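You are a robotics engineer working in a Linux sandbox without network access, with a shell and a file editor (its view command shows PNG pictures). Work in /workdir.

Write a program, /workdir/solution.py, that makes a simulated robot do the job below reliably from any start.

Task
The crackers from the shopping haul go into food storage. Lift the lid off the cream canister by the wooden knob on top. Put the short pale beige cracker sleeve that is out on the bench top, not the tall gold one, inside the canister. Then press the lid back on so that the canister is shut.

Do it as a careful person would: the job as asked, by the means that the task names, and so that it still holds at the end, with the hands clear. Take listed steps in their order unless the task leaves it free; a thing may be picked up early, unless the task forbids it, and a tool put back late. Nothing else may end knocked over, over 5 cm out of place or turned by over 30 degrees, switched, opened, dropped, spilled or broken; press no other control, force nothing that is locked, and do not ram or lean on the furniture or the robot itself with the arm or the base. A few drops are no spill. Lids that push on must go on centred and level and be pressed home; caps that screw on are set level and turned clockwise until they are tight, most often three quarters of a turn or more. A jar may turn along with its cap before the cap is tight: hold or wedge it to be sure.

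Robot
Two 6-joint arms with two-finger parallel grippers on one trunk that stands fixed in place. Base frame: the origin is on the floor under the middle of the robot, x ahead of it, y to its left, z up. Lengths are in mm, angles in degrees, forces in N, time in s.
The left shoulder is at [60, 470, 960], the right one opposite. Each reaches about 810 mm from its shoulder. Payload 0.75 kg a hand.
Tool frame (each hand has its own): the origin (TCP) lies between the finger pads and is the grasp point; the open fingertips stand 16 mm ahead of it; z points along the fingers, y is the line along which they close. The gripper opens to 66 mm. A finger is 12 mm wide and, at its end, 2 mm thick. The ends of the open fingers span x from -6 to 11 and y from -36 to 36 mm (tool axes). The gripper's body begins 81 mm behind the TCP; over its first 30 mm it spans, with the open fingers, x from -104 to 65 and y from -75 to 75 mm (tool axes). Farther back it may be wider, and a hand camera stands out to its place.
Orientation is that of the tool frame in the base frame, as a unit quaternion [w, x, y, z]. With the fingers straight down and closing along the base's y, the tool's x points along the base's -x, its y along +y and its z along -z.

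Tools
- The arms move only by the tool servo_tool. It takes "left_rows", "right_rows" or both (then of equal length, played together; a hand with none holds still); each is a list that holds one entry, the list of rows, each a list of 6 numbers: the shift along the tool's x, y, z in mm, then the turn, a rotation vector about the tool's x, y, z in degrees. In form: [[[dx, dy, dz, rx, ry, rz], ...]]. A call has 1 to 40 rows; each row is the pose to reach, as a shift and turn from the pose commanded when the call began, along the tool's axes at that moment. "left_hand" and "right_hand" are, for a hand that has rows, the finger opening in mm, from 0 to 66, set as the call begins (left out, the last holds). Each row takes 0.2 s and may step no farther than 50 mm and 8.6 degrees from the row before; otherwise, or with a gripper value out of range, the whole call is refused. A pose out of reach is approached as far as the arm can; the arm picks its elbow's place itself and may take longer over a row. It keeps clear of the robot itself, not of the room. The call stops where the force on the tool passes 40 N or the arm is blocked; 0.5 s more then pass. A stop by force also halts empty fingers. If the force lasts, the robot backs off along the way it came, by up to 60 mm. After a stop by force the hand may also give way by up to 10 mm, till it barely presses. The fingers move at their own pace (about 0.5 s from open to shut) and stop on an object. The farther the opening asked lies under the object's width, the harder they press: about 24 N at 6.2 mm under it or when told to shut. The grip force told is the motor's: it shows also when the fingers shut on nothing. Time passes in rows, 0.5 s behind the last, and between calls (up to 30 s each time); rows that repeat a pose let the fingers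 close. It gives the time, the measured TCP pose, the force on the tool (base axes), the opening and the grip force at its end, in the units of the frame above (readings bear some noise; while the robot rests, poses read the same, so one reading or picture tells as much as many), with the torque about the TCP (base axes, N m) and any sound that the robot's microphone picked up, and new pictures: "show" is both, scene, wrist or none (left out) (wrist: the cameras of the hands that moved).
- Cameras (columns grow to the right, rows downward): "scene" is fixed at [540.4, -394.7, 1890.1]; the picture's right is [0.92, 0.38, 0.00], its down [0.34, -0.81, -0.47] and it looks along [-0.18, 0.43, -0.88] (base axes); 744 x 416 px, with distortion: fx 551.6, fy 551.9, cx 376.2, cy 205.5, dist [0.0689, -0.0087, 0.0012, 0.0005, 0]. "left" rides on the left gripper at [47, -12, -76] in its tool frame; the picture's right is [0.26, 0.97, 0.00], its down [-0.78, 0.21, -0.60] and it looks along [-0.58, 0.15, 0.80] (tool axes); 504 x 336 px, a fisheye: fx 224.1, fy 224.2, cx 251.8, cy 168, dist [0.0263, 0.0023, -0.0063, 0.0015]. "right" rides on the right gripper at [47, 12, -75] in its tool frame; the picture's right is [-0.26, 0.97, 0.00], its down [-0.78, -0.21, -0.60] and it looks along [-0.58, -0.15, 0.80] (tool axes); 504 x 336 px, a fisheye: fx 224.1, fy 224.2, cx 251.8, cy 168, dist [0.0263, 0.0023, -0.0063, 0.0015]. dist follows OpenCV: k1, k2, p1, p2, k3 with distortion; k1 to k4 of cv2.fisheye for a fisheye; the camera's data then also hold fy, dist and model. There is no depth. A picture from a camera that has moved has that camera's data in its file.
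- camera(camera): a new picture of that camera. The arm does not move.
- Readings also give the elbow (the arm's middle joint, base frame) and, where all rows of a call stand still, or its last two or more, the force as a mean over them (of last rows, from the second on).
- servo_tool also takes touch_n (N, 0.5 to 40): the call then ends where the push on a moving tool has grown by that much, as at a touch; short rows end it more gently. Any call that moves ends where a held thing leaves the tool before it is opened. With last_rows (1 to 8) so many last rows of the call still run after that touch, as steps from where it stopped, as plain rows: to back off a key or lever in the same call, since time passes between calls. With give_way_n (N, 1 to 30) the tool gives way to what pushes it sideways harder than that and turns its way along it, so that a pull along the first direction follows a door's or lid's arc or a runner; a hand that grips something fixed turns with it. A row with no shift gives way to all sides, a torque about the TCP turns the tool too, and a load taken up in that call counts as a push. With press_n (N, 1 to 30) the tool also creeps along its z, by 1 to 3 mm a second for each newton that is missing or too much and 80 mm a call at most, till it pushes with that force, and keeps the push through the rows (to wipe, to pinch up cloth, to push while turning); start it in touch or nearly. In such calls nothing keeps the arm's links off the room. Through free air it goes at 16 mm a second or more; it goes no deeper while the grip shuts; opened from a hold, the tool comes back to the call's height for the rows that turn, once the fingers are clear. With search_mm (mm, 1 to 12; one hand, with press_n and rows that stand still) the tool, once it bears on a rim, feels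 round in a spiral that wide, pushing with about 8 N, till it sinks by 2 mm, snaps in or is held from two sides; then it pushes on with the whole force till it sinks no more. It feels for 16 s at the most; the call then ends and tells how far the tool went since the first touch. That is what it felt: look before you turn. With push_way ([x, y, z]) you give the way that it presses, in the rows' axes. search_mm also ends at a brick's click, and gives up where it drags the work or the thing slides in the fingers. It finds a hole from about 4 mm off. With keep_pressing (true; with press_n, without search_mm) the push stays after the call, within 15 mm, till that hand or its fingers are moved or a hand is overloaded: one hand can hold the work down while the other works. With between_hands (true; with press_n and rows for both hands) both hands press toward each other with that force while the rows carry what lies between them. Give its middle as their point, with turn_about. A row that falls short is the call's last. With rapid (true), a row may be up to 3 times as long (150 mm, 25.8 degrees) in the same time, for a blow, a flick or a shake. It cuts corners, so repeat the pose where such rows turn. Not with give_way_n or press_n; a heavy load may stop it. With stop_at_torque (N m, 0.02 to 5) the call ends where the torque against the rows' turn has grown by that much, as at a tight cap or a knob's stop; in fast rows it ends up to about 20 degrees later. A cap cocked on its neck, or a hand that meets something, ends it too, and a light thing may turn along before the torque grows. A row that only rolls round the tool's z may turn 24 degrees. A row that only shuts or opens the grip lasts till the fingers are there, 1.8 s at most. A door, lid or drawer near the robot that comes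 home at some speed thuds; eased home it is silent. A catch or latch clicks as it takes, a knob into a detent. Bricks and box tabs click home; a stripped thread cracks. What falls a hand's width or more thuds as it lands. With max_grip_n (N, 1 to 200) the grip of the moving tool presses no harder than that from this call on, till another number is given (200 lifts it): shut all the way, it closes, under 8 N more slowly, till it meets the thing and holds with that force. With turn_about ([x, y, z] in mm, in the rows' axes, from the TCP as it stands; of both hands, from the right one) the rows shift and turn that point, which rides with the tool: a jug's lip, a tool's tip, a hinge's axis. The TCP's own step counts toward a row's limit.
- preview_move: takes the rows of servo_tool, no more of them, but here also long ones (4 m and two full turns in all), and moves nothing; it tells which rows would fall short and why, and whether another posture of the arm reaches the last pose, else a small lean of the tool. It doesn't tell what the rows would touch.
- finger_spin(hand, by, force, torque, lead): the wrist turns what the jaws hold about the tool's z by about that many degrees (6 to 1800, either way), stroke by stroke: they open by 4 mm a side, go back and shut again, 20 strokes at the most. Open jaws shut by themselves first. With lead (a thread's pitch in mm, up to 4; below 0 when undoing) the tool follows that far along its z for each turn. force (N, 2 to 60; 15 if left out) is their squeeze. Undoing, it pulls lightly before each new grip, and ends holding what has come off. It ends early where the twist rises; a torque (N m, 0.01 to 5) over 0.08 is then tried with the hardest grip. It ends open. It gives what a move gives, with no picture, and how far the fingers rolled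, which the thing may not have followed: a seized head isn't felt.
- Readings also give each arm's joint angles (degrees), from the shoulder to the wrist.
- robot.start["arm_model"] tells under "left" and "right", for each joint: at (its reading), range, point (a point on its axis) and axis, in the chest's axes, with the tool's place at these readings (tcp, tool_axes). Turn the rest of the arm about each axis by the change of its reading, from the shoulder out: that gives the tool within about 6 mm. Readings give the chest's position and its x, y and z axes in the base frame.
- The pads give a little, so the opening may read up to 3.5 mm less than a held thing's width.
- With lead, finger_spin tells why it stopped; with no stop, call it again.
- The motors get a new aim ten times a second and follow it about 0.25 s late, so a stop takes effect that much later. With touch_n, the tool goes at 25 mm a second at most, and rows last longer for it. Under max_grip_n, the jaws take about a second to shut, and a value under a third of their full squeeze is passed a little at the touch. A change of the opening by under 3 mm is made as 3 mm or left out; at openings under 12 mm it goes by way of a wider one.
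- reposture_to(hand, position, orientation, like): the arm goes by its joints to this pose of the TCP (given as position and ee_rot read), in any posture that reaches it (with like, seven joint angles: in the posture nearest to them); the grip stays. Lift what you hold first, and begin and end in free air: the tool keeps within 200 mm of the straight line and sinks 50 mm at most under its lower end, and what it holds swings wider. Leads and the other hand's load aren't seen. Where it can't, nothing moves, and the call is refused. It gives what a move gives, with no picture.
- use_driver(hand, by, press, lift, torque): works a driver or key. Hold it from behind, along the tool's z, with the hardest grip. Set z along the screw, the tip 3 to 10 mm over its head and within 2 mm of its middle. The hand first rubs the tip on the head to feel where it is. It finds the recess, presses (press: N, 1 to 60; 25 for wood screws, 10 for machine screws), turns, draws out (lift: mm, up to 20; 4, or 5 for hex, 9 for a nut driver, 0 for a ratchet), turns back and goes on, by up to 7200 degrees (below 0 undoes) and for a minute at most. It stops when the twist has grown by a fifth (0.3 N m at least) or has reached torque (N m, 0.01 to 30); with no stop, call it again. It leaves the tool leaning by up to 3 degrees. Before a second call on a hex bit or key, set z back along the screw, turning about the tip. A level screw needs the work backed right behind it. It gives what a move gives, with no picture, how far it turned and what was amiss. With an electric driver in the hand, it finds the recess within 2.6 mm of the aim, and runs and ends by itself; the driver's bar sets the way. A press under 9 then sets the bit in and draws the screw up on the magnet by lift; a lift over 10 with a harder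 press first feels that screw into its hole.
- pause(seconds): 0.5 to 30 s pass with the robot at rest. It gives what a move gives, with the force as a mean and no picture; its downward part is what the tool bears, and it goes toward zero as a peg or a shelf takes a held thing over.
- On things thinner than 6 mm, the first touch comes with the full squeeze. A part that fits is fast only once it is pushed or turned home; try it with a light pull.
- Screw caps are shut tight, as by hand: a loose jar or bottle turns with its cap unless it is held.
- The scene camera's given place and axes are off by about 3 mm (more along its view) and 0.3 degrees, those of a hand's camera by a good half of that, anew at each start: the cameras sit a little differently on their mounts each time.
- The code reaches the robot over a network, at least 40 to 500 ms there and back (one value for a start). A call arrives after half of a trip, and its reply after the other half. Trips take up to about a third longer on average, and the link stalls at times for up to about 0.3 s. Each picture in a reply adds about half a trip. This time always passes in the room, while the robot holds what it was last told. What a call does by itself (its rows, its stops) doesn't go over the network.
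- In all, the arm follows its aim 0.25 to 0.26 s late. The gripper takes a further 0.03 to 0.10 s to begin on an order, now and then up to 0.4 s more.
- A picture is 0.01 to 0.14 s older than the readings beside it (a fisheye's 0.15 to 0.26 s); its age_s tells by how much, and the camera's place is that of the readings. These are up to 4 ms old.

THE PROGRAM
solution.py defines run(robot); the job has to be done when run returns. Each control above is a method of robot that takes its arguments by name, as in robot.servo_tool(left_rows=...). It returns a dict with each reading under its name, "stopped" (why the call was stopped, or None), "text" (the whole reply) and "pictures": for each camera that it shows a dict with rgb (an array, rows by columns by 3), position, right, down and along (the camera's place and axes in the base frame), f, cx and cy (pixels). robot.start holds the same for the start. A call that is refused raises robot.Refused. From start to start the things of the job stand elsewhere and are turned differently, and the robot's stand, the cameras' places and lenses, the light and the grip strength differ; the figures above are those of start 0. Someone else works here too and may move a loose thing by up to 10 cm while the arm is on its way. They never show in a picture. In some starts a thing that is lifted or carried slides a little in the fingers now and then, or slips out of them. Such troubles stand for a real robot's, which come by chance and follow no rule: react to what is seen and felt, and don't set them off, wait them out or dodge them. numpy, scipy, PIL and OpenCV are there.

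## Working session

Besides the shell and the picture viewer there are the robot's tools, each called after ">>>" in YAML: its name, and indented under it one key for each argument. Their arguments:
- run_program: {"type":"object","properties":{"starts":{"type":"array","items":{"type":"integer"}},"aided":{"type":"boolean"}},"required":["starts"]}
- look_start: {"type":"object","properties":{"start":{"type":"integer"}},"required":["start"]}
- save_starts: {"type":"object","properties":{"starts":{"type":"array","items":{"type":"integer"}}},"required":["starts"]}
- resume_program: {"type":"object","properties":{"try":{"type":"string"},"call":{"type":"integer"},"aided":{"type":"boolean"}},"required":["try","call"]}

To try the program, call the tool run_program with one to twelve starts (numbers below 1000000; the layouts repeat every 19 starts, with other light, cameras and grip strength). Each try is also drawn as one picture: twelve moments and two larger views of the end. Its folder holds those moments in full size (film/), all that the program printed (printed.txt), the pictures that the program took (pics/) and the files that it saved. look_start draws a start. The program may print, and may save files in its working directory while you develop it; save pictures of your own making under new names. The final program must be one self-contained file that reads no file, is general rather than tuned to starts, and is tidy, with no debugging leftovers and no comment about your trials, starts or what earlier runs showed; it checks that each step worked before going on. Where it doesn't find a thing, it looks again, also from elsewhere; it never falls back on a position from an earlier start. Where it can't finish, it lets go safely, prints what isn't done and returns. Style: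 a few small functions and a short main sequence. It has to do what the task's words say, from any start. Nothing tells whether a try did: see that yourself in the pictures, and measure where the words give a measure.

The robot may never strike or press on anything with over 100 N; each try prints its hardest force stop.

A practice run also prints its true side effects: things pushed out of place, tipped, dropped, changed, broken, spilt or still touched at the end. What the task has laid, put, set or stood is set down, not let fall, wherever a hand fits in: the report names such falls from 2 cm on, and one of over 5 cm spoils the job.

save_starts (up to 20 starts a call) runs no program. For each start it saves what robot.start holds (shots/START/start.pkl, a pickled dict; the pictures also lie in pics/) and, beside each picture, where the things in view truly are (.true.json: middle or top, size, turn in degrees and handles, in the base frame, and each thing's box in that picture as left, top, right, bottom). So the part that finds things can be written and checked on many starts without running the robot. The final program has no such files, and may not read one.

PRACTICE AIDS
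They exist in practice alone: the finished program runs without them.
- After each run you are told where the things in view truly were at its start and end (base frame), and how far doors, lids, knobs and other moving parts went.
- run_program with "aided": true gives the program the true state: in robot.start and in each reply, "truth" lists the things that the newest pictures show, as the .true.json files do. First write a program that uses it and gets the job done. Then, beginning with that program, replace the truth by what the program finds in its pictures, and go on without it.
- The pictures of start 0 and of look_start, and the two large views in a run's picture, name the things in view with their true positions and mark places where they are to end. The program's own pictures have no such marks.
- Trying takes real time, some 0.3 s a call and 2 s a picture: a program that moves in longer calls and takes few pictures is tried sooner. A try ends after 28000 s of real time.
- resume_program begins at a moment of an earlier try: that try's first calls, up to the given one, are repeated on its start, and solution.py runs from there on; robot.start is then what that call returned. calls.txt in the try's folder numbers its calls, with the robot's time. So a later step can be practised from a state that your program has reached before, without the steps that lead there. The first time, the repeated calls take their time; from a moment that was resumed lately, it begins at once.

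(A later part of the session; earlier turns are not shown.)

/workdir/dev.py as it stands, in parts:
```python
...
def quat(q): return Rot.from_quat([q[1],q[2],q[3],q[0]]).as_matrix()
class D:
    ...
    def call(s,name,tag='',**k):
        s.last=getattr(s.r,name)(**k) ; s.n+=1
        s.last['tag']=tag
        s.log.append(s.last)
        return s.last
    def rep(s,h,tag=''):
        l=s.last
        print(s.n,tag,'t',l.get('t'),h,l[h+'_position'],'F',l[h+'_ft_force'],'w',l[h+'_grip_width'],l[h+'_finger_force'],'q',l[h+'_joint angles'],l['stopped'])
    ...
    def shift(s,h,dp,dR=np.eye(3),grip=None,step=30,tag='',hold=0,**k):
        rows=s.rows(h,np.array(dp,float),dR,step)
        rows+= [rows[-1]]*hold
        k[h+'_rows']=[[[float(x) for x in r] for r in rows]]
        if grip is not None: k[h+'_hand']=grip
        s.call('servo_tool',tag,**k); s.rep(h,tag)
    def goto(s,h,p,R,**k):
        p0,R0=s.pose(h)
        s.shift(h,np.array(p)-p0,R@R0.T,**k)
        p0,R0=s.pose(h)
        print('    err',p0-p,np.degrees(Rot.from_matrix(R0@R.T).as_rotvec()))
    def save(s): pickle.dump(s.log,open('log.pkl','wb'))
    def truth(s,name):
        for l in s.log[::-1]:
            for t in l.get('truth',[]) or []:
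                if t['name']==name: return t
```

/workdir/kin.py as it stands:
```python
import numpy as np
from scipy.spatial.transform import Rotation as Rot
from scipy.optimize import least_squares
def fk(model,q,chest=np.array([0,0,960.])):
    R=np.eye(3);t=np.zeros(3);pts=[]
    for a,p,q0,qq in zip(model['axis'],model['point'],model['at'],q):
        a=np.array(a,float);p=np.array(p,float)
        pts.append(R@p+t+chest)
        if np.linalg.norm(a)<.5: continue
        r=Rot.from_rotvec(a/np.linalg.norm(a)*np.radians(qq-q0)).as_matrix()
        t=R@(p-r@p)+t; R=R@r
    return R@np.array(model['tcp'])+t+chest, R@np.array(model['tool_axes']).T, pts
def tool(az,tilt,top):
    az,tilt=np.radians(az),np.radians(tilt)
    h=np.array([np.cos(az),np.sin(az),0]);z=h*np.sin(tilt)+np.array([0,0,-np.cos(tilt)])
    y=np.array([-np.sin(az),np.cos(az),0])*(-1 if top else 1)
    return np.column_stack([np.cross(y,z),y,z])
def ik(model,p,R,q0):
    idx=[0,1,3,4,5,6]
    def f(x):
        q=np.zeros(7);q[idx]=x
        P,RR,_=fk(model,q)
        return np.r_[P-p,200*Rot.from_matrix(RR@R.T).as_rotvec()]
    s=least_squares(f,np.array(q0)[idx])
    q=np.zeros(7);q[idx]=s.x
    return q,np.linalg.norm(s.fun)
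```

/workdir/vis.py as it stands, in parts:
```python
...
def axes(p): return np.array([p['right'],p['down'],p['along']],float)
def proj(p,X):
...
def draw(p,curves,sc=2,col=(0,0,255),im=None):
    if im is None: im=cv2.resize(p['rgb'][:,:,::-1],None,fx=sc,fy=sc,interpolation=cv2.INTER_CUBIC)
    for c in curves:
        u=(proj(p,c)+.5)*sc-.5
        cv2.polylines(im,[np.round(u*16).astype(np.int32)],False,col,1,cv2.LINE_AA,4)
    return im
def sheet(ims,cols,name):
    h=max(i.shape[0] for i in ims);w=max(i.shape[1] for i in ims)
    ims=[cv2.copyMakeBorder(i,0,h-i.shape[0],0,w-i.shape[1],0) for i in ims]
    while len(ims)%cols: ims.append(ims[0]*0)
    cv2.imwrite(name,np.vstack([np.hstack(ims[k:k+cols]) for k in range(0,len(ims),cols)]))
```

View /workdir/view/a.png

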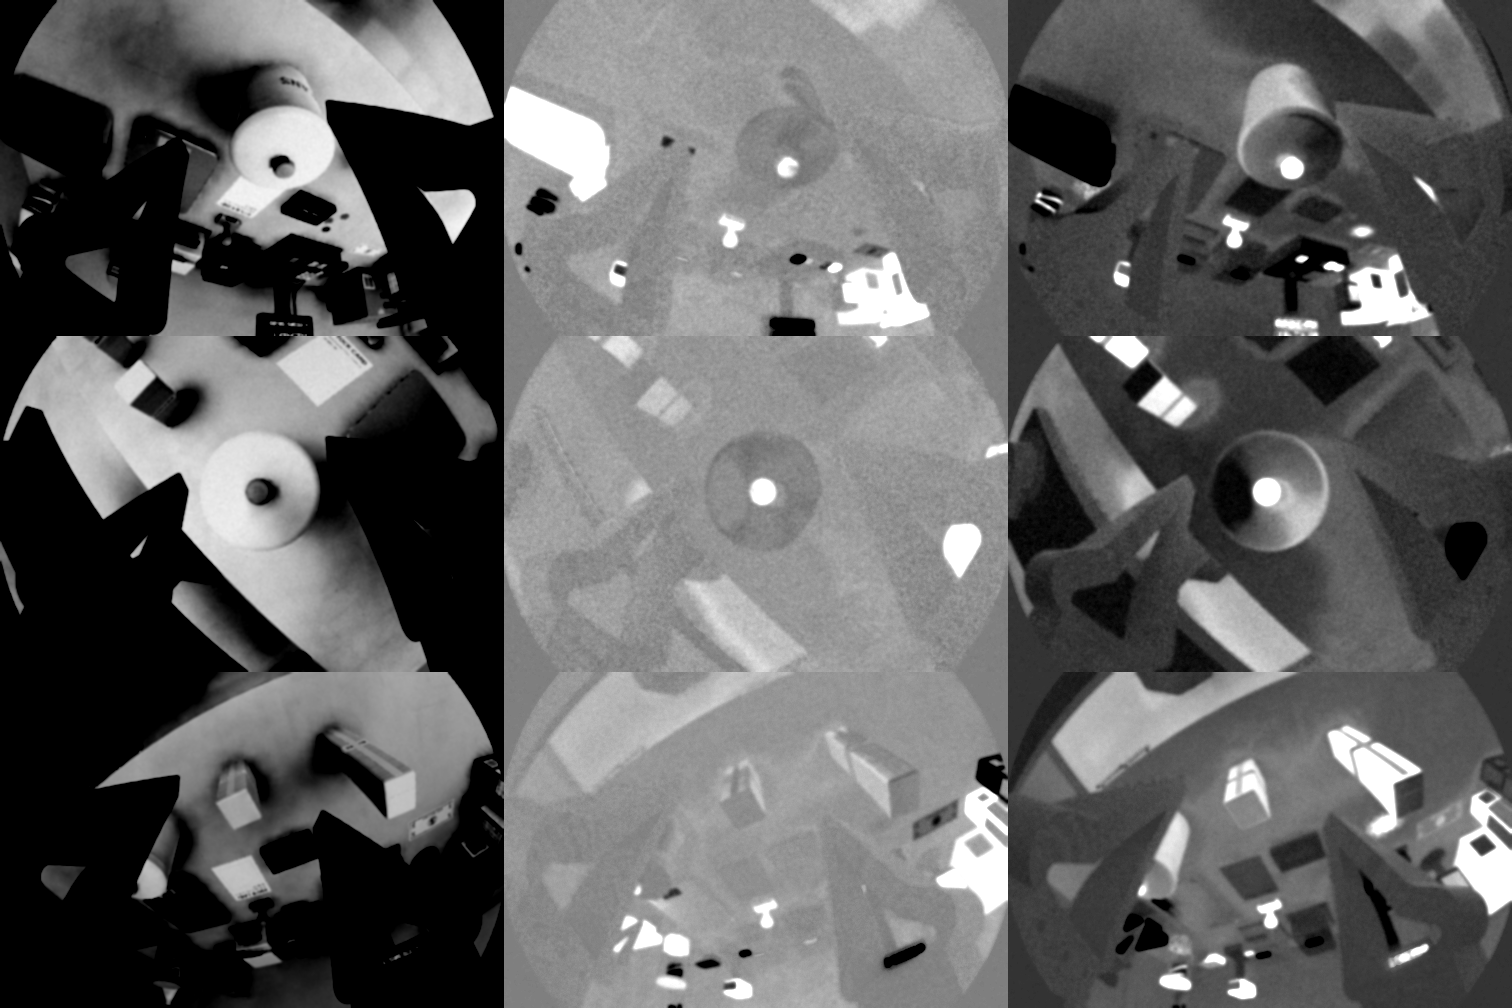

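View /workdir/view/b.png

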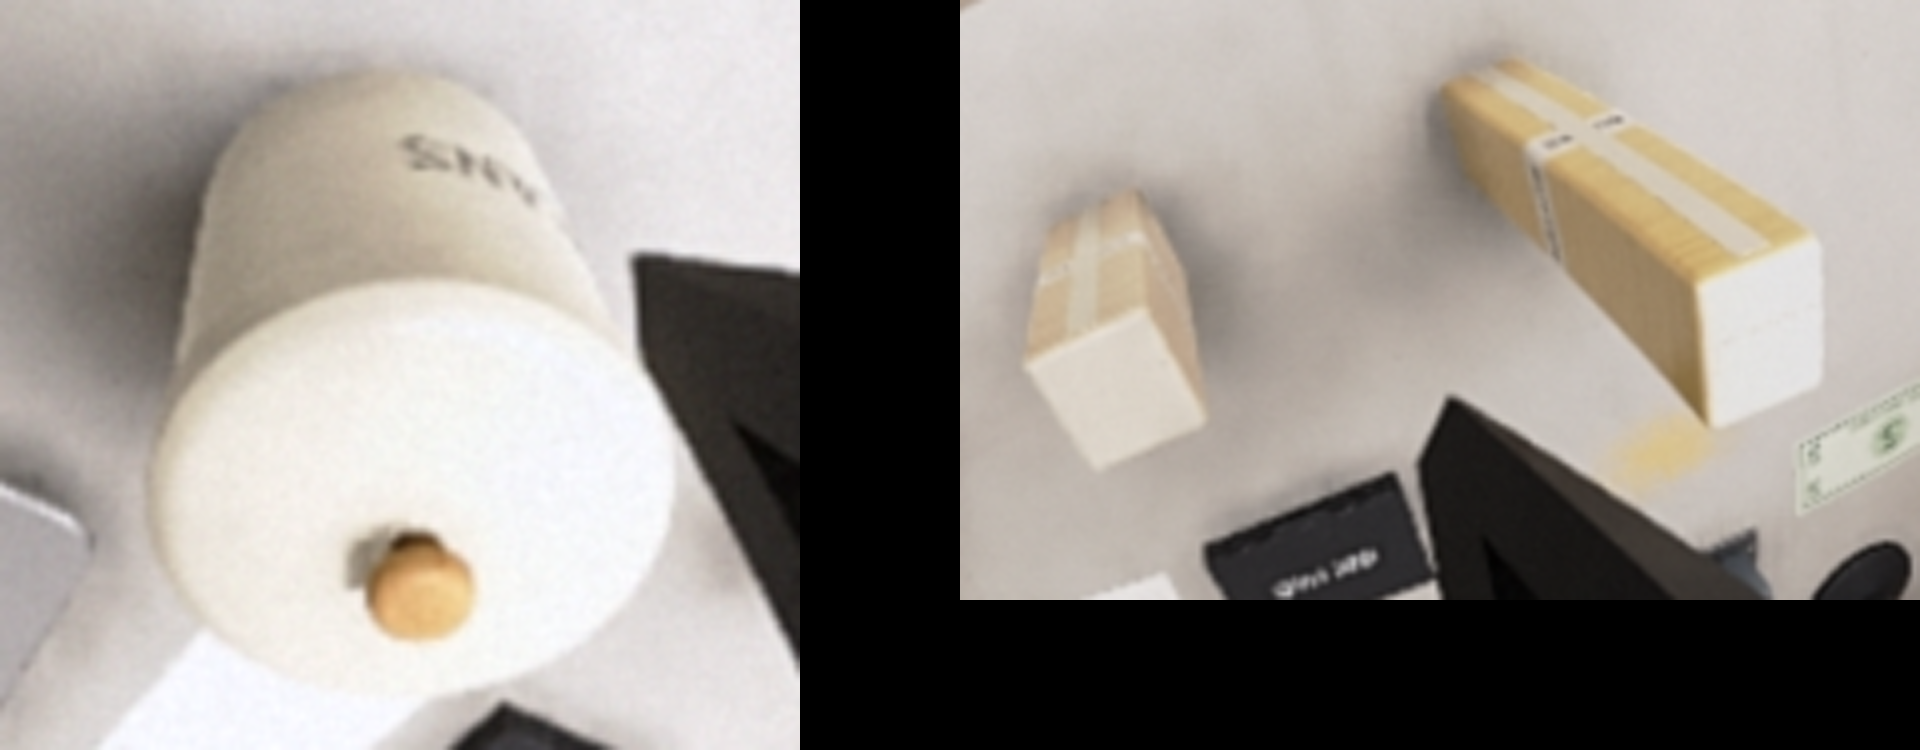

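```bash
cd /workdir; cat >> vis.py <<'EOF'
def rays(p,uv):
    uv=np.asarray(uv,float).reshape(-1,1,2);K=np.array([[p['f'],0,p['cx']],[0,p['fy'],p['cy']],[0,0,1]])
    if p['model']=='fisheye': n=cv2.fisheye.undistortPoints(uv,K,np.array(p['dist'],float))
    else: n=cv2.undistortPoints(uv,K,np.array(p['dist'],float))
    d=np.c_[n.reshape(-1,2),np.ones(len(n))];d/=np.linalg.norm(d,axis=1)[:,None]
    return d@axes(p)
def lab(p,s=1.0): return cv2.cvtColor(cv2.GaussianBlur(p['rgb'].astype(np.float32)/255,(0,0),s),cv2.COLOR_RGB2Lab)
def knob(p,guess,R=11.):
    l=lab(p);m=((l[...,2]>20)&(l[...,1]>3)).astype(np.uint8)
    cs,_=cv2.findContours(m,0,1);g=proj(p,guess)
    c=min([c for c in cs if cv2.contourArea(c)>60],key=lambda c:np.linalg.norm(c[:,0].mean(0)-g))[:,0]
    d=rays(p,c);ax=d.mean(0);ax/=np.linalg.norm(ax)
    a=np.arccos(d@ax).mean()+.5/p['f']
    return p['position']+ax*R/np.sin(a)
EOF
python3 - <<'EOF'
import sys; sys.path.insert(0,'/workdir')
from vis import *
L=pickle.load(open('/workdir/runs/003_start0/log.pkl','rb'))
for i in (6,7,8,9): print(knob(L[i]['pictures']['right'],[501,-45,1020]),L[i]['right_position'])
EOF
python3 - <<'EOF'
s=open('/workdir/dev.py').read()
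s=s.replace("s.last['tag']=tag","s.last['tag']=tag; s.last['args']=k; s.last['call']=name")
open('/workdir/dev.py','w').write(s)
EOF
cat > solution.py <<'EOF'
import sys; sys.path.insert(0,'/workdir')
from dev import *
from vis import *
def run(robot):
    d=D(robot)
    c=np.array(d.truth('lid')['handles'][0])
    h='right'
    rad=np.degrees(np.arctan2(c[1]+470,c[0]-60))
    try:
        d.goto('left',[300,470,1180],tool(0,0,False))
        R=tool(rad+15,30,True)
        q,e=ik(robot.start['arm_model'][h],np.array([330,-250,1150.]),R,[40,20,0,60,0,70,170])
        qq=Rot.from_matrix(R).as_quat()
        d.call('reposture_to',hand=h,position=[330,-250,1150],orientation=[qq[3],*qq[:3]],like=list(q)); d.rep(h)
        d.goto(h,c+[0,0,70],R,show='both')
        d.goto('left',[330,120,1050],tool(-50,45,False),show='both')
        for dz in (40,40,20,20,0,0):
            if dz or d.n<8:
                d.call('servo_tool',right_rows=[[[0]*6]],show='wrist')
                k=knob(d.last['pictures'][h],c); print('knob',k)
            d.goto(h,k+[0,0,dz-2],R)
        d.shift(h,[0,0,0],grip=0,hold=4,show='both')
        for i in range(6):
            d.shift(h,[0,0,8],step=3,show='both')
            print([ (t['name'],t['centre'],t['tilt']) for t in d.last['truth'] if t['name'] in('lid','canister')], [l for l in d.last['text'].split('\n') if 'sound' in l])
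        d.shift('left',[0,0,0],show='both')
    finally:
        d.save()
EOF
```

```text
[ 515.60366791  -21.68856958 1000.01738294] [438.0, -109.4, 1127.0]
[ 498.34093778  -38.56754992 1018.67215079] [503.7, -44.8, 1119.5]
[ 499.55830853  -46.21202925 1018.4834446 ] [506.6, -41.1, 1048.1]
[ 498.76166066  -45.79262536 1029.38001959] [500.0, -45.0, 1071.6]
```

>>> run_program:
  starts: [0]
  aided: true

```text
start 0: the program ran to its end; ended at 33 s after 22 calls; force stops 0; side effects: canister/cap is still touched; picture: runs/004_start0/film.png
truly, at the start (base frame, mm): canister middle [501.0, -45.0, 927.0], turned -90.0 degrees; chicken cracker sleeve middle [481.0, 155.0, 920.0], turned -90.0 degrees; lid middle [501.0, -45.0, 1003.0], turned -90.0 degrees; butter cracker sleeve middle [491.0, 325.0, 959.0], turned -90.0 degrees
truly, at the end (base frame, mm): canister middle [501.0, -50.0, 927.0], turned -91.0 degrees; chicken cracker sleeve middle [481.0, 155.0, 920.0], turned -90.0 degrees; lid middle [501.0, -50.0, 1052.0], turned -92.0 degrees; butter cracker sleeve middle [491.0, 325.0, 959.0], turned -90.0 degrees; stock card middle [725.0, 40.0, 860.0], turned -93.0 degrees; clip middle [712.0, -265.0, 928.0], turned to 0.0 degrees (shut 0.0, open 100.0); bench scale middle [750.0, -150.0, 869.0], turned -90.0 degrees; ink pad lid middle [683.0, 175.0, 876.0], turned to -0.0 degrees (shut 0.0, open 180.0); ink pad middle [684.0, 175.0, 865.0], turned -90.0 degrees; rubber stamp middle [835.0, 40.0, 899.0], turned -90.0 degrees; coin middle [705.0, 265.0, 861.0], turned 110.0 degrees; coin middle [670.0, 290.0, 861.0], turned 60.0 degrees; large food tub lid middle [720.0, -410.0, 936.0], turned -87.0 degrees
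truly, parts that move: clip turns from 0 (shut) to 100 (open) degrees: 0 at the start, 0 to 0 on the way, 0 at the end; ink pad lid turns from 0 (shut) to 180 (open) degrees: -0 at the start, -0 to -0 on the way, -0 at the end; print key slides from 0 (shut) to 3 (open) mm: -0 at the start, -0 to -0 on the way, -0 at the end
.6, 1031.0] F [25.1, 21.0, 7.3] w 66.0 0.1 q [41.4, 38.5, 0.0, 41.9, 9.0, 73.0, 162.2] None
    err [  4.8   3.2 -23. ] [-1.4  1.6 -0.2]
knob [ 500.8  -46.8 1021.4]
8  t 15.8 right [499.7, -45.1, 1060.5] F [19.7, 17.6, 5.3] w 66.0 0.0 q [41.1, 34.9, 0.0, 43.4, 9.3, 72.7, 161.9] None
    err [-1.1  1.7  1.1] [ 0.4 -0.1 -0.2]
knob [ 500.1  -43.9 1020.4]
10  t 17.5 right [500.8, -44.7, 1037.8] F [23.7, 21.7, 7.8] w 66.0 0.0 q [41.1, 34.9, 0.0, 47.5, 9.3, 69.5, 160.8] None
    err [ 0.7 -0.8 -0.6] [-0.5  0.2  0.3]
knob [ 500.9  -46.2 1020.4]
12  t 19.3 right [499.8, -45.7, 1037.8] F [23.2, 20.9, 8.2] w 66.0 0.0 q [41.1, 33.8, 0.0, 49.6, 9.7, 67.8, 160.6] None
    err [-1.1  0.5 -0.6] [ 0.1 -0.2  0.1]
13  t 20.1 right [500.9, -45.1, 1028.4] F [18.2, 17.5, 10.0] w 66.0 0.1 q [40.9, 33.5, 0.0, 52.2, 10.3, 65.1, 159.9] None
    err [ 0.   1.1 10. ] [ 0.8 -0.4  0.2]
14  t 21.0 right [500.7, -46.0, 1028.0] F [18.4, 16.5, 13.0] w 66.0 0.0 q [40.9, 32.8, 0.0, 53.6, 10.2, 63.8, 160.4] None
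    err [-0.2  0.2  9.6] [ 1.2 -0.5 -0.5]
15  t 23.0 right [500.7, -47.5, 1031.5] F [5.9, 5.9, 5.8] w 18.4 24.5 q [40.8, 32.2, 0.0, 54.2, 10.1, 63.5, 160.3] None
16  t 24.4 right [498.2, -50.5, 1032.5] F [-15.3, -14.5, -8.6] w 18.4 24.3 q [40.8, 32.1, 0.0, 53.7, 9.9, 65.1, 160.3] None
[('canister', [501.0, -50.0, 927.0], 0), ('lid', [500.0, -50.0, 1007.0], 4)] []
17  t 25.8 right [498.0, -50.5, 1044.4] F [-18.3, -15.4, -9.9] w 18.4 24.6 q [40.8, 32.1, 0.0, 51.6, 9.8, 66.9, 160.3] None
[('canister', [501.0, -50.0, 927.0], 0), ('lid', [500.0, -50.0, 1019.0], 4)] []
18  t 27.2 right [498.0, -50.8, 1053.7] F [-19.8, -17.5, -10.6] w 18.4 24.1 q [40.8, 32.1, 0.0, 49.8, 9.7, 68.5, 160.5] None
[('canister', [501.0, -50.0, 927.0], 0), ('lid', [500.0, -51.0, 1028.0], 4)] []
19  t 28.6 right [497.9, -50.8, 1062.3] F [-21.0, -17.5, -10.8] w 18.4 23.9 q [40.8, 32.6, 0.0, 47.2, 9.6, 70.5, 160.8] None
[('canister', [501.0, -50.0, 927.0], 0), ('lid', [500.0, -50.0, 1037.0], 4)] []
20  t 30.0 right [498.2, -50.6, 1070.7] F [-19.9, -18.0, -11.6] w 18.4 23.9 q [40.8, 33.1, 0.0, 44.8, 9.5, 72.4, 161.1] None
[('canister', [501.0, -50.0, 927.0], 0), ('lid', [500.0, -50.0, 1045.0], 4)] []
21  t 31.4 right [498.4, -50.2, 1077.7] F [-21.6, -18.8, -13.0] w 18.4 24.0 q [40.8, 33.9, 0.0, 42.0, 9.4, 74.4, 161.4] None
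[('canister', [501.0, -50.0, 927.0], 0), ('lid', [501.0, -50.0, 1052.0], 4)] []
22  t 32.4 left [326.1, 119.3, 1050.9] F [-0.7, 2.2, 1.4] w 66.0 0.1 q [54.3, -9.5, 0.0, 113.6, -6.5, 31.5, 8.1] None
```

```bash
cd /workdir; head -20 runs/004_start0/printed.txt; python3 -c "
from vis import *
L=pickle.load(open('runs/004_start0/log.pkl','rb'))
ims=[]
for i,h in [(4,'left'),(22,'left'),(15,'right'),(21,'right'),(15,'scene'),(21,'scene')]:
    ims.append(draw(L[i]['pictures'][h],[],sc=1.5 if h!='scene' else 1))
sheet(ims,2,'view/a.png')
"

```

```text
1  t 3.0 left [302.2, 470.5, 1176.6] F [9.1, -0.8, 9.1] w 66.0 0.1 q [-0.8, -17.6, 0.0, 85.7, 0.9, 112.6, -0.4] None
    err [ 2.2  0.5 -3.4] [-0.8  0.5  0.2]
2  t 5.8 right [329.7, -251.3, 1149.6] F [1.8, -0.8, 7.2] w 66.0 0.1 q [31.5, -18.3, 0.0, 96.8, 13.7, 74.9, 151.9] None
3  t 8.4 right [501.2, -45.1, 1078.7] F [-18.0, -16.7, -11.1] w 66.0 0.0 q [41.1, 40.5, 0.0, 29.0, 8.8, 83.3, 163.4] None
    err [  0.2  -0.1 -11.3] [-1.   1.1 -0.1]
4  t 11.8 left [326.4, 121.7, 1053.6] F [-0.1, 2.1, 4.4] w 66.0 0.1 q [54.1, -10.0, 0.0, 113.5, -6.2, 32.0, 8.1] None
    err [-3.6  1.7  3.6] [ 0.3 -0.1  0.2]
knob [ 498.8  -41.8 1016. ]
6  t 13.8 right [503.6, -38.6, 1031.0] F [25.1, 21.0, 7.3] w 66.0 0.1 q [41.4, 38.5, 0.0, 41.9, 9.0, 73.0, 162.2] None
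    err [  4.8   3.2 -23. ] [-1.4  1.6 -0.2]
knob [ 500.8  -46.8 1021.4]
8  t 15.8 right [499.7, -45.1, 1060.5] F [19.7, 17.6, 5.3] w 66.0 0.0 q [41.1, 34.9, 0.0, 43.4, 9.3, 72.7, 161.9] None
    err [-1.1  1.7  1.1] [ 0.4 -0.1 -0.2]
knob [ 500.1  -43.9 1020.4]
10  t 17.5 right [500.8, -44.7, 1037.8] F [23.7, 21.7, 7.8] w 66.0 0.0 q [41.1, 34.9, 0.0, 47.5, 9.3, 69.5, 160.8] None
    err [ 0.7 -0.8 -0.6] [-0.5  0.2  0.3]
knob [ 500.9  -46.2 1020.4]
12  t 19.3 right [499.8, -45.7, 1037.8] F [23.2, 20.9, 8.2] w 66.0 0.0 q [41.1, 33.8, 0.0, 49.6, 9.7, 67.8, 160.6] None
    err [-1.1  0.5 -0.6] [ 0.1 -0.2  0.1]
13  t 20.1 right [500.9, -45.1, 1028.4] F [18.2, 17.5, 10.0] w 66.0 0.1 q [40.9, 33.5, 0.0, 52.2, 10.3, 65.1, 159.9] None
```

View /workdir/view/a.png

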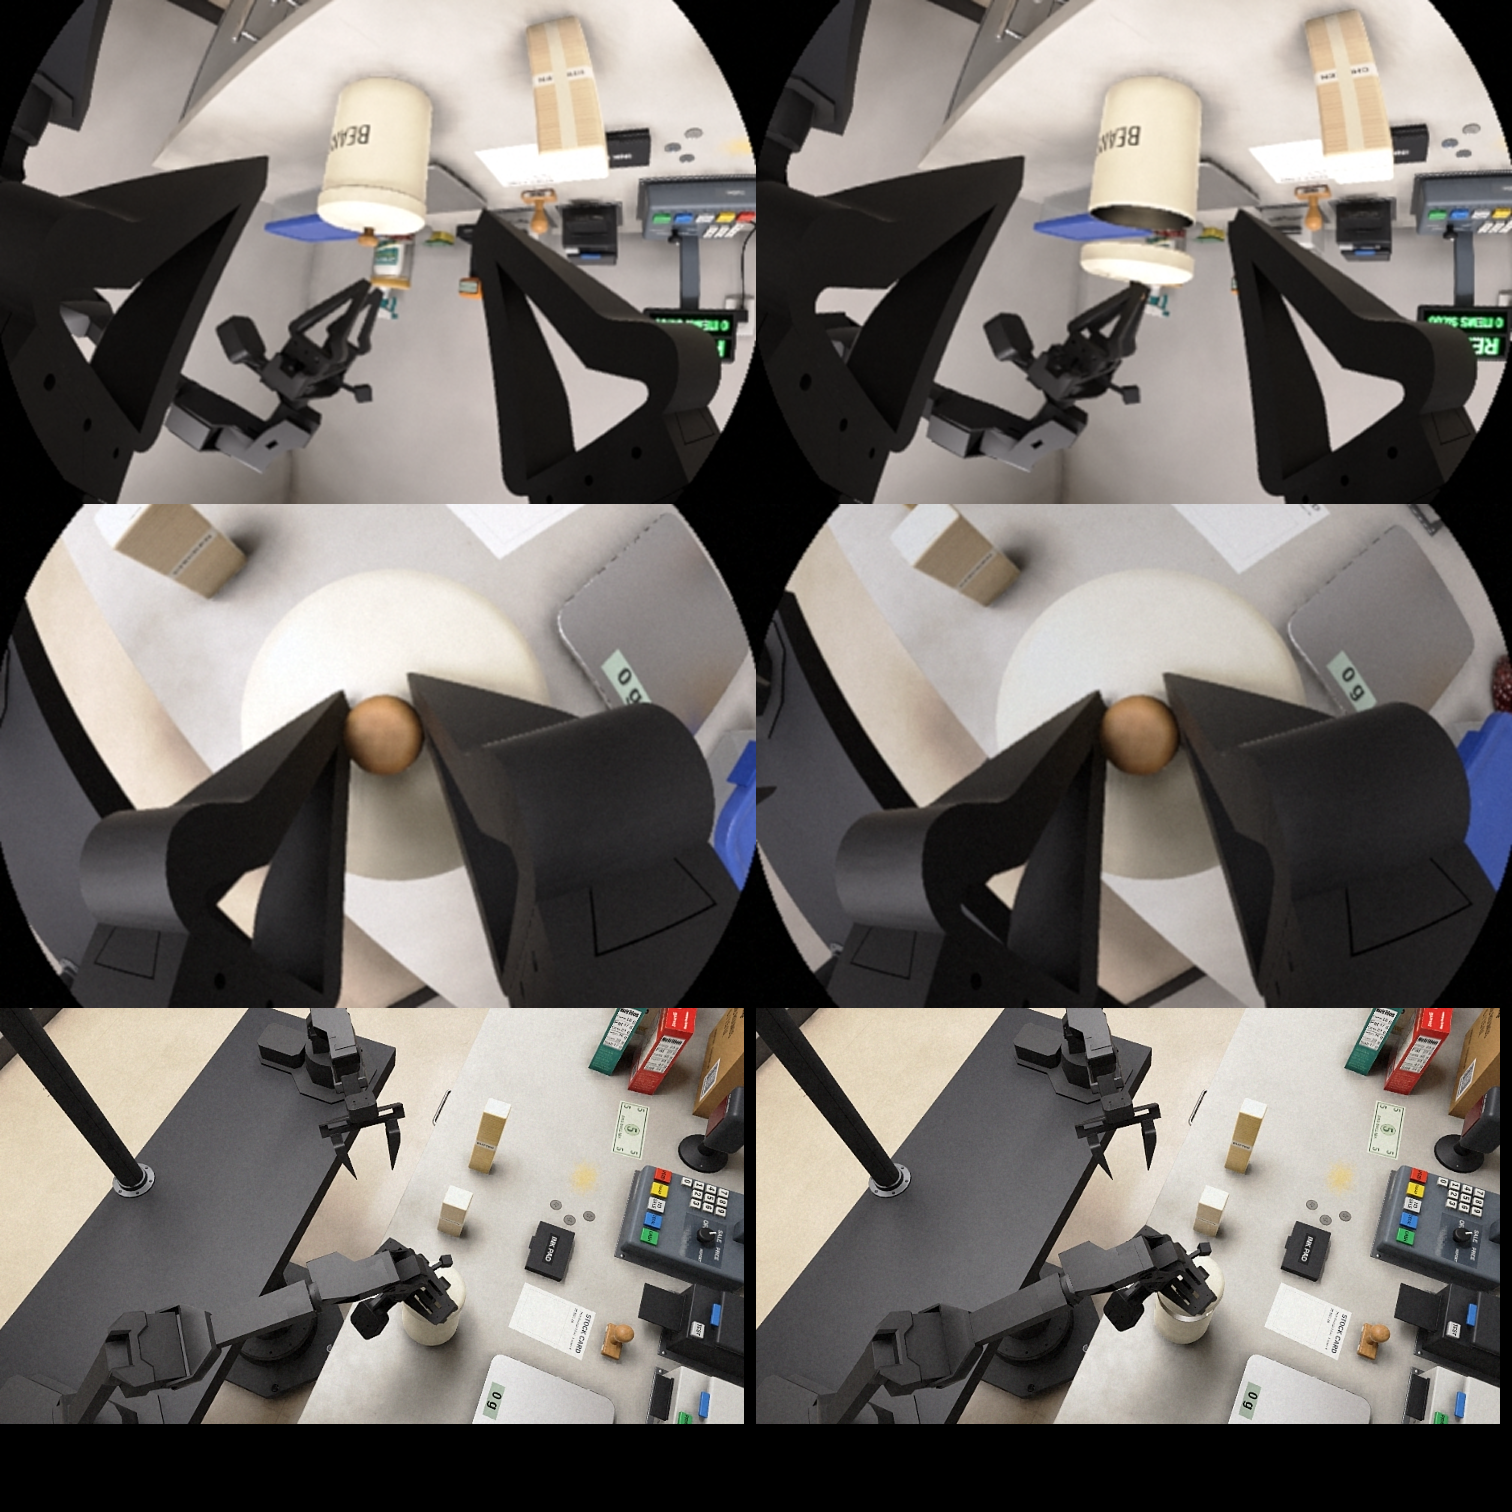

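```bash
cd /workdir; python3 -c "
from vis import *
L=pickle.load(open('runs/004_start0/log.pkl','rb'))
ims=[]
for i in (4,22):
    im=L[i]['pictures']['left']['rgb'][::-1,::-1,::-1]
    ims.append(cv2.resize(im[10:300,160:400] if i==22 else im[10:300,160:400],None,fx=4,fy=4,interpolation=cv2.INTER_CUBIC))
sheet(ims,2,'view/a.png')
"

```

```text
(no output)
```

View /workdir/view/a.png

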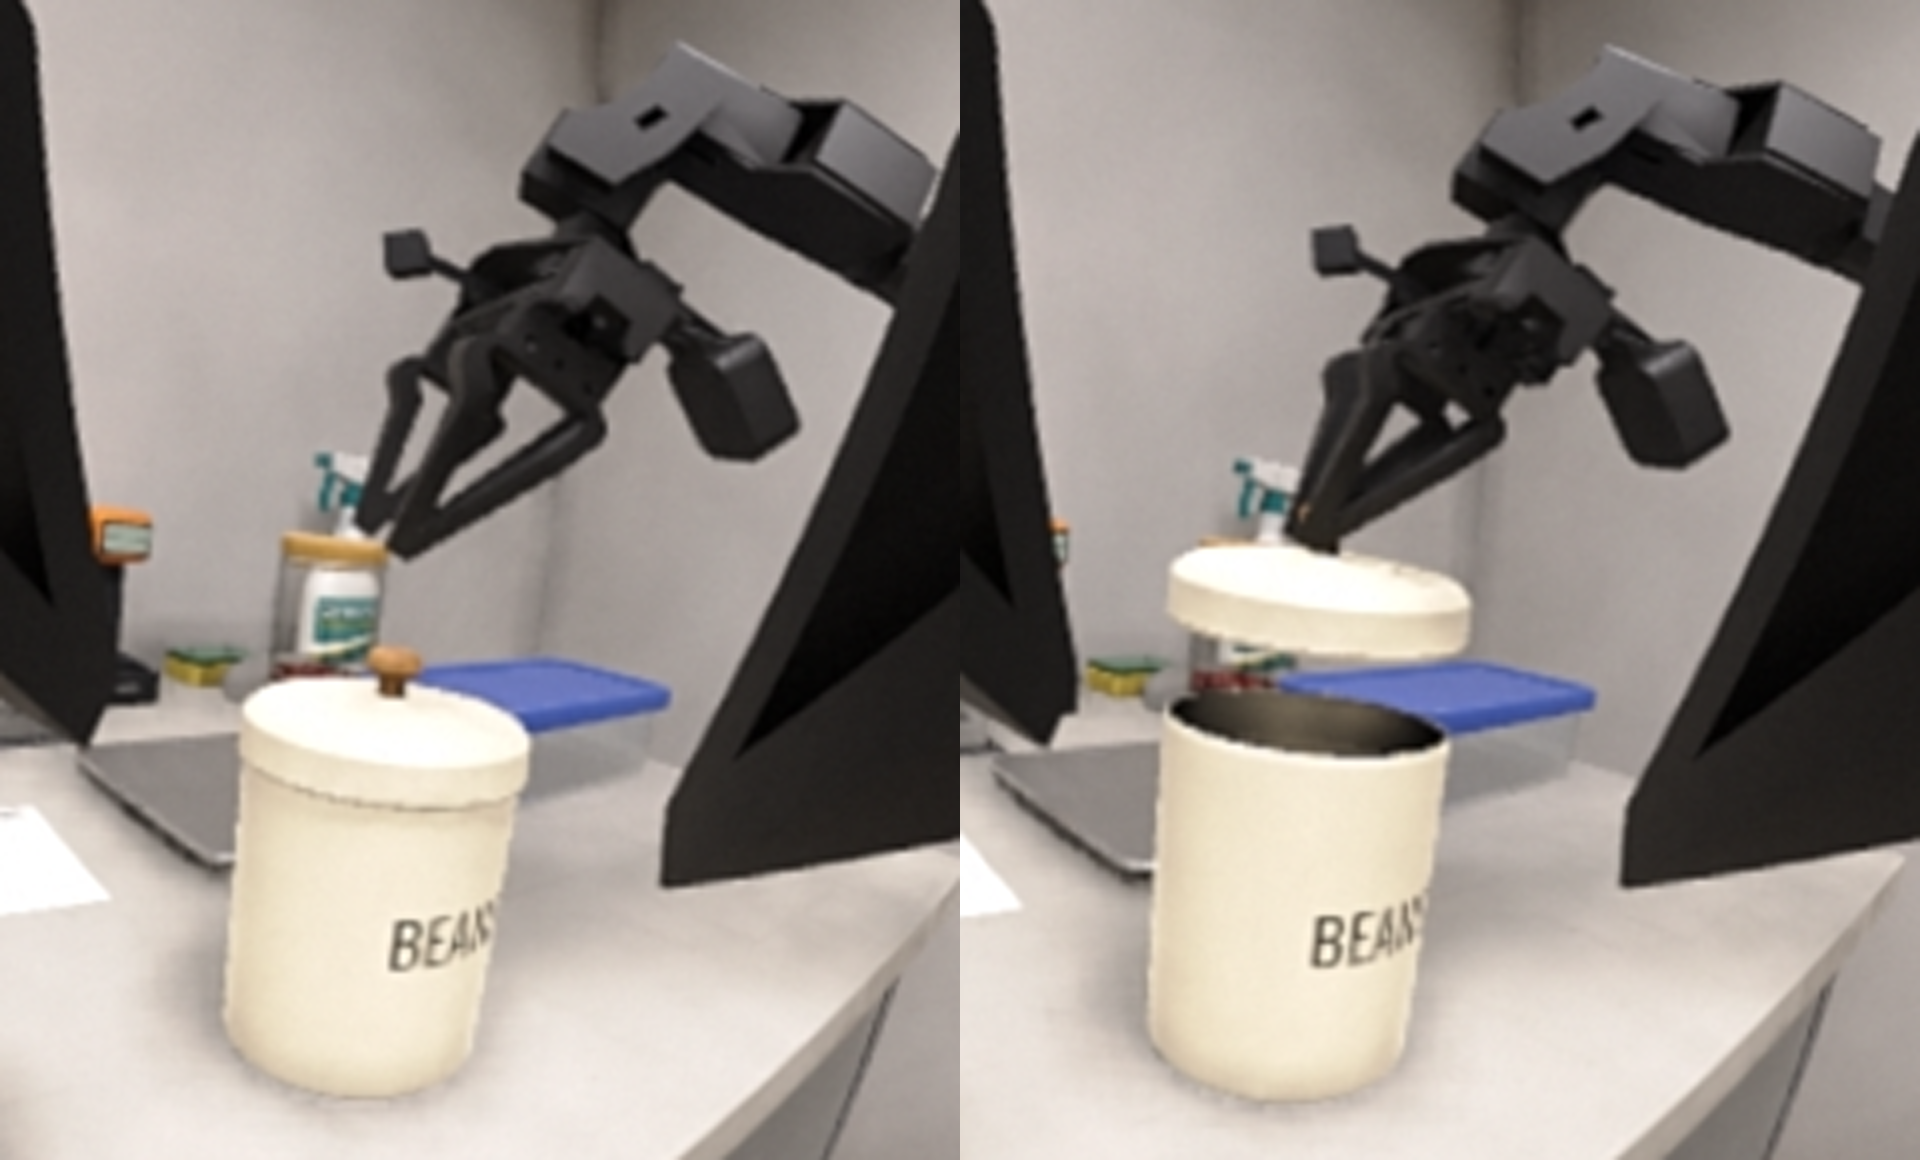

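```bash
cd /workdir; cat > an_fric.py <<'EOF'
import sys
from dev import *
np.set_printoptions(precision=2)
L=pickle.load(open(sys.argv[1]+'/log.pkl','rb'));h=sys.argv[2]
m=L[0]['arm_model'][h];P=None
for i,l in enumerate(L[1:],1):
    a=l['args']
    if l['call']=='reposture_to' and a['hand']==h: P=np.array(a['position'],float);R=quat(a['orientation'])
    elif h+'_rows' in a and P is not None:
        r=np.array(a[h+'_rows'][0][-1]);P=P+R@r[:3];R=R@Rot.from_rotvec(np.radians(r[3:])).as_matrix()
    else: continue
    qm=np.array(l[h+'_joint angles'])
    qc,e=ik(m,P,R,qm);q2,e2=ik(m,np.array(l[h+'_position']),quat(l[h+'_ee_rot']),qm)
    print(i,'cmd',qc[[0,1,3,4,5,6]],'meas-cmd',(q2-qc)[[0,1,3,4,5,6]],'dp',np.array(l[h+'_position'])-P,'F',l[h+'_ft_force'],'ikerr',np.abs(q2-qm).max().round(2))
EOF
python3 an_fric.py runs/004_start0 right
```

```text
2 cmd [ 31.61 -18.29  96.88  13.78  74.65 152.14] meas-cmd [-0.12 -0.08  0.07 -0.08  0.2  -0.17] dp [-0.3 -1.3 -0.4] F [1.8, -0.8, 7.2] ikerr 0.15
3 cmd [ 41.11  40.4   27.28   8.96  83.36 163.48] meas-cmd [-0.02  0.06  1.89 -0.2  -0.24 -0.04] dp [ -0.35  -1.46 -12.64] F [-18.0, -16.7, -11.1] ikerr 0.18
5 cmd [ 41.11  40.4   27.28   8.96  83.36 163.48] meas-cmd [-0.03  0.2   0.95 -0.07 -0.08 -0.08] dp [ 0.15 -0.66 -8.24] F [-14.2, -14.3, -8.1] ikerr 0.09
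6 cmd [ 41.55  35.09  42.98   9.12  72.18 162.02] meas-cmd [-0.09  3.37 -0.91 -0.18  0.71  0.16] dp [  4.59   2.11 -31.28] F [25.1, 21.0, 7.3] ikerr 0.17
7 cmd [ 41.55  35.09  42.98   9.12  72.18 162.02] meas-cmd [-0.09  3.2  -0.4  -0.16  0.37  0.1 ] dp [  4.39   1.91 -32.38] F [25.8, 22.4, 7.8] ikerr 0.12
8 cmd [ 41.01  31.95  43.47   9.5   72.8  161.42] meas-cmd [ 0.13  2.98 -0.11 -0.22 -0.11  0.5 ] dp [  4.47   4.77 -30.82] F [19.7, 17.6, 5.3] ikerr 0.04
9 cmd [ 41.01  31.95  43.47   9.5   72.8  161.42] meas-cmd [ 0.11  3.05 -0.3  -0.19  0.13  0.51] dp [  4.37   4.57 -30.62] F [17.6, 16.6, 3.8] ikerr 0.23
10 cmd [ 41.12  31.47  48.54   9.59  68.53 160.53] meas-cmd [ 0.03  3.49 -1.1  -0.32  0.97  0.29] dp [  4.18   3.05 -31.33] F [23.7, 21.7, 7.8] ikerr 0.06
11 cmd [ 41.12  31.47  48.54   9.59  68.53 160.53] meas-cmd [ 0.04  3.34 -0.87 -0.36  0.75  0.38] dp [  4.18   2.95 -31.03] F [23.9, 20.5, 7.2] ikerr 0.11
12 cmd [ 40.94  30.89  49.6    9.92  67.74 160.37] meas-cmd [ 0.15  2.96 -0.01 -0.31  0.07  0.24] dp [  3.09   3.44 -31.59] F [23.2, 20.9, 8.2] ikerr 0.09
13 cmd [ 40.85  30.77  53.46  10.18  64.27 159.73] meas-cmd [ 0.07  2.68 -1.16  0.11  0.76  0.1 ] dp [  2.36   3.79 -21.65] F [18.2, 17.5, 10.0] ikerr 0.1
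14 cmd [ 40.91  31.06  54.58   9.74  63.59 159.9 ] meas-cmd [ 0.01  1.68 -0.83  0.46  0.16  0.5 ] dp [  1.85   3.72 -12.04] F [18.4, 16.5, 13.0] ikerr 0.15
15 cmd [ 40.91  31.06  54.58   9.74  63.59 159.9 ] meas-cmd [-0.08  1.08 -0.33  0.45 -0.18  0.33] dp [ 1.85  2.22 -8.54] F [5.9, 5.9, 5.8] ikerr 0.09
16 cmd [ 40.92  31.24  52.75   9.6   65.22 160.22] meas-cmd [-0.1   0.83  1.04  0.27 -0.16  0.12] dp [ -0.53  -0.79 -15.53] F [-15.3, -14.5, -8.6] ikerr 0.08
17 cmd [ 40.93  31.45  50.86   9.47  66.87 160.53] meas-cmd [-0.14  0.6   0.8   0.42 -0.01 -0.32] dp [ -0.52  -0.67 -11.63] F [-18.3, -15.4, -9.9] ikerr 0.09
18 cmd [ 40.93  31.75  48.8    9.35  68.61 160.84] meas-cmd [-0.13  0.48  0.78  0.29  0.01 -0.32] dp [ -0.36  -0.87 -10.33] F [-19.8, -17.5, -10.6] ikerr 0.23
19 cmd [ 40.93  32.15  46.56   9.24  70.42 161.16] meas-cmd [-0.13  0.51  0.62  0.3   0.17 -0.39] dp [-0.32 -0.77 -9.73] F [-21.0, -17.5, -10.8] ikerr 0.09
20 cmd [ 40.93  32.67  44.11   9.14  72.33 161.49] meas-cmd [-0.13  0.53  0.54  0.27  0.11 -0.38] dp [ 0.12 -0.47 -9.32] F [-19.9, -18.0, -11.6] ikerr 0.15
21 cmd [ 40.94  33.32  41.41   9.04  74.36 161.83] meas-cmd [-0.11  0.58  0.66  0.27 -0.06 -0.38] dp [  0.45   0.02 -10.32] F [-21.6, -18.8, -13.0] ikerr 0.1
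```

```bash
cd /workdir; cat >> kin.py <<'EOF'
def jac(model,q):
    q=np.array(q,float);P,R,_=fk(model,q);J=[]
    for j in (0,1,3,4,5,6):
        d=q.copy();d[j]+=.01;P2,R2,_=fk(model,d)
        J.append(np.r_[(P2-P)/1000,Rot.from_matrix(R2@R.T).as_rotvec()]/np.radians(.01))
    return np.array(J).T
EOF
sed -i "s/,'F',l\[h+'_ft_force'\].*/,'tau',jac(m,q2).T@np.r_[l[h+'_ft_force'],l[h+'_torque']])/; s/'cmd',qc\[\[0,1,3,4,5,6\]\],//" an_fric.py; python3 an_fric.py runs/004_start0 right; python3 -c "
import pickle
L=pickle.load(open('runs/004_start0/log.pkl','rb'))
for i in (3,13,14,15): print(L[i]['text'][-900:]); print()"
```

```text
2 meas-cmd [-0.12 -0.08  0.07 -0.08  0.2  -0.17] dp [-0.3 -1.3 -0.4] tau [-0.49 -1.94 -2.55  0.07 -0.51 -0.01]
3 meas-cmd [-0.02  0.06  1.89 -0.2  -0.24 -0.04] dp [ -0.35  -1.46 -12.64] tau [ 0.28  3.76  5.75 -0.18  5.25 -0.  ]
5 meas-cmd [-0.03  0.2   0.95 -0.07 -0.08 -0.08] dp [ 0.15 -0.66 -8.24] tau [-0.28  2.54  4.39 -0.43  4.35 -0.05]
6 meas-cmd [-0.09  3.37 -0.91 -0.18  0.71  0.16] dp [  4.59   2.11 -31.28] tau [-1.54 -2.06 -6.83 -0.25 -6.37 -0.02]
7 meas-cmd [-0.09  3.2  -0.4  -0.16  0.37  0.1 ] dp [  4.39   1.91 -32.38] tau [-1.19 -2.1  -7.07 -0.06 -6.47  0.01]
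8 meas-cmd [ 0.13  2.98 -0.11 -0.22 -0.11  0.5 ] dp [  4.47   4.77 -30.82] tau [-0.74 -0.81 -5.24 -0.08 -5.36  0.01]
9 meas-cmd [ 0.11  3.05 -0.3  -0.19  0.13  0.51] dp [  4.37   4.57 -30.62] tau [-0.26 -0.17 -4.45  0.01 -4.88 -0.03]
10 meas-cmd [ 0.03  3.49 -1.1  -0.32  0.97  0.29] dp [  4.18   3.05 -31.33] tau [-0.52 -2.03 -7.11  0.19 -6.14  0.01]
11 meas-cmd [ 0.04  3.34 -0.87 -0.36  0.75  0.38] dp [  4.18   2.95 -31.03] tau [-1.11 -1.63 -6.74 -0.06 -5.91 -0.02]
12 meas-cmd [ 0.15  2.96 -0.01 -0.31  0.07  0.24] dp [  3.09   3.44 -31.59] tau [-0.65 -2.24 -7.21  0.11 -5.91 -0.01]
13 meas-cmd [ 0.07  2.68 -1.16  0.11  0.76  0.1 ] dp [  2.36   3.79 -21.65] tau [ 0.03 -4.02 -7.35  0.51 -4.96  0.02]
14 meas-cmd [ 0.01  1.68 -0.83  0.46  0.16  0.5 ] dp [  1.85   3.72 -12.04] tau [-0.41 -5.89 -8.57  0.72 -5.17  0.09]
15 meas-cmd [-0.08  1.08 -0.33  0.45 -0.18  0.33] dp [ 1.85  2.22 -8.54] tau [-0.01 -3.27 -3.9   0.4  -2.34  0.12]
16 meas-cmd [-0.1   0.83  1.04  0.27 -0.16  0.12] dp [ -0.53  -0.79 -15.53] tau [-0.04  3.37  6.26 -0.3   4.16  0.1 ]
17 meas-cmd [-0.14  0.6   0.8   0.42 -0.01 -0.32] dp [ -0.52  -0.67 -11.63] tau [ 0.88  3.67  6.93 -0.07  4.82  0.05]
18 meas-cmd [-0.13  0.48  0.78  0.29  0.01 -0.32] dp [ -0.36  -0.87 -10.33] tau [ 0.63  3.65  7.28 -0.18  5.33  0.01]
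19 meas-cmd [-0.13  0.51  0.62  0.3   0.17 -0.39] dp [-0.32 -0.77 -9.73] tau [1.11 3.45 7.19 0.02 5.52 0.04]
20 meas-cmd [-0.13  0.53  0.54  0.27  0.11 -0.38] dp [ 0.12 -0.47 -9.32] tau [ 0.49  3.73  7.11 -0.17  5.47 -0.02]
21 meas-cmd [-0.11  0.58  0.66  0.27 -0.06 -0.38] dp [  0.45   0.02 -10.32] tau [ 0.83  4.2   7.56 -0.14  5.94 -0.02]
t: 8.4
left_position: [301.6, 472.5, 1175.9]
left_ee_rot: [-0.004, -0.003, 1.0, -0.008]
left_ft_force: [6.5, -1.0, 6.4]
left_torque: [0.06, 0.29, 0.08]
left_grip_width: 66.0
left_finger_force: 0.0
left_joint angles: [-1.3, -17.7, 0.0, 85.8, 0.9, 112.5, -0.7]
left_elbow: [24.9, 469.0, 1264.0]
right_position: [501.2, -45.1, 1078.7]
right_ee_rot: [-0.124, 0.845, 0.475, 0.213]
right_ft_force: [-18.0, -16.7, -11.1]
right_torque: [0.1, -0.07, 0.0]
right_grip_width: 66.0
right_finger_force: 0.0
right_joint angles: [41.1, 40.5, 0.0, 29.0, 8.8, 83.3, 163.4]
right_elbow: [241.0, -311.9, 1149.0]
right joints allow a turn about the tool's z of: [10.0, -330.0]
chest position: [-0.1, -0.1, 960.2]
chest axes: [[1.0, 0.0, -0.0001], [0.0, 1.0, 0.0], [0.0001, 0.0, 1.0]]

t: 20.1
left_position: [326.2, 119.6, 1051.7]
left_ee_rot: [0.347, 0.393, 0.837, -0.157]
left_ft_force: [-1.0, 2.8, 2.0]
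left_torque: [0.13, 0.2, 0.04]
left_grip_width: 66.0
left_finger_force: 0.0
left_joint angles: [54.3, -9.7, 0.0, 113.6, -6.4, 31.6, 8.1]
left_elbow: [65.1, 462.8, 1266.0]
right_position: [500.9, -45.1, 1028.4]
right_ee_rot: [-0.132, 0.839, 0.476, 0.231]
right_ft_force: [18.2, 17.5, 10.0]
right_torque: [-0.24, 0.29, 0.05]
right_grip_width: 66.0
right_finger_force: 0.1
right_joint angles: [40.9, 33.5, 0.0, 52.2, 10.3, 65.1, 159.9]
right_elbow: [222.9, -328.9, 1177.0]
right joints allow a turn about the tool's z of: [10.0, -330.0]
chest position: [-0.2, -0.1, 960.2]
chest axes: [[1.0, 0.0, 0.0001], [0.0, 1.0, 0.0], [-0.0001, 0.0, 1.0]]

t: 21.0
left_position: [326.1, 119.6, 1051.7]
left_ee_rot: [0.347, 0.393, 0.837, -0.157]
left_ft_force: [-1.6, 3.1, 1.7]
left_torque: [0.12, 0.25, 0.05]
left_grip_width: 66.0
left_finger_force: 0.0
left_joint angles: [54.3, -9.7, 0.0, 113.6, -6.4, 31.6, 8.1]
left_elbow: [65.1, 462.8, 1266.0]
right_position: [500.7, -46.0, 1028.0]
right_ee_rot: [-0.133, 0.841, 0.47, 0.235]
right_ft_force: [18.4, 16.5, 13.0]
right_torque: [-0.03, 0.46, 0.12]
right_grip_width: 66.0
right_finger_force: 0.0
right_joint angles: [40.9, 32.8, 0.0, 53.6, 10.2, 63.8, 160.4]
right_elbow: [220.9, -330.8, 1180.2]
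right joints allow a turn about the tool's z of: [10.0, -330.0]
chest position: [-0.2, -0.1, 960.2]
chest axes: [[1.0, 0.0, 0.0001], [0.0, 1.0, 0.0], [-0.0001, 0.0, 1.0]]

t: 23.0
left_position: [326.1, 119.5, 1051.5]
left_ee_rot: [0.347, 0.393, 0.837, -0.157]
left_ft_force: [-0.4, 3.0, 1.4]
left_mean force: [-1.54, 3.05, 1.9]
left_torque: [0.12, 0.15, 0.03]
left_grip_width: 66.0
left_finger_force: 0.1
left_joint angles: [54.3, -9.6, 0.0, 113.6, -6.5, 31.6, 8.1]
left_elbow: [65.1, 462.8, 1266.0]
right_position: [500.7, -47.5, 1031.5]
right_ee_rot: [-0.133, 0.84, 0.47, 0.239]
right_ft_force: [5.9, 5.9, 5.8]
right_mean force: [9.67, 8.71, 7.95]
right_torque: [0.31, -0.16, -0.12]
right_grip_width: 18.4
right_finger_force: 24.5
right_joint angles: [40.8, 32.2, 0.0, 54.2, 10.1, 63.5, 160.3]
right_elbow: [219.0, -333.0, 1182.1]
right joints allow a turn about the tool's z of: [10.0, -330.0]
chest position: [-0.1, -0.1, 960.2]
chest axes: [[1.0, 0.0, 0.0001], [0.0, 1.0, 0.0], [-0.0001, 0.0, 1.0]]
```

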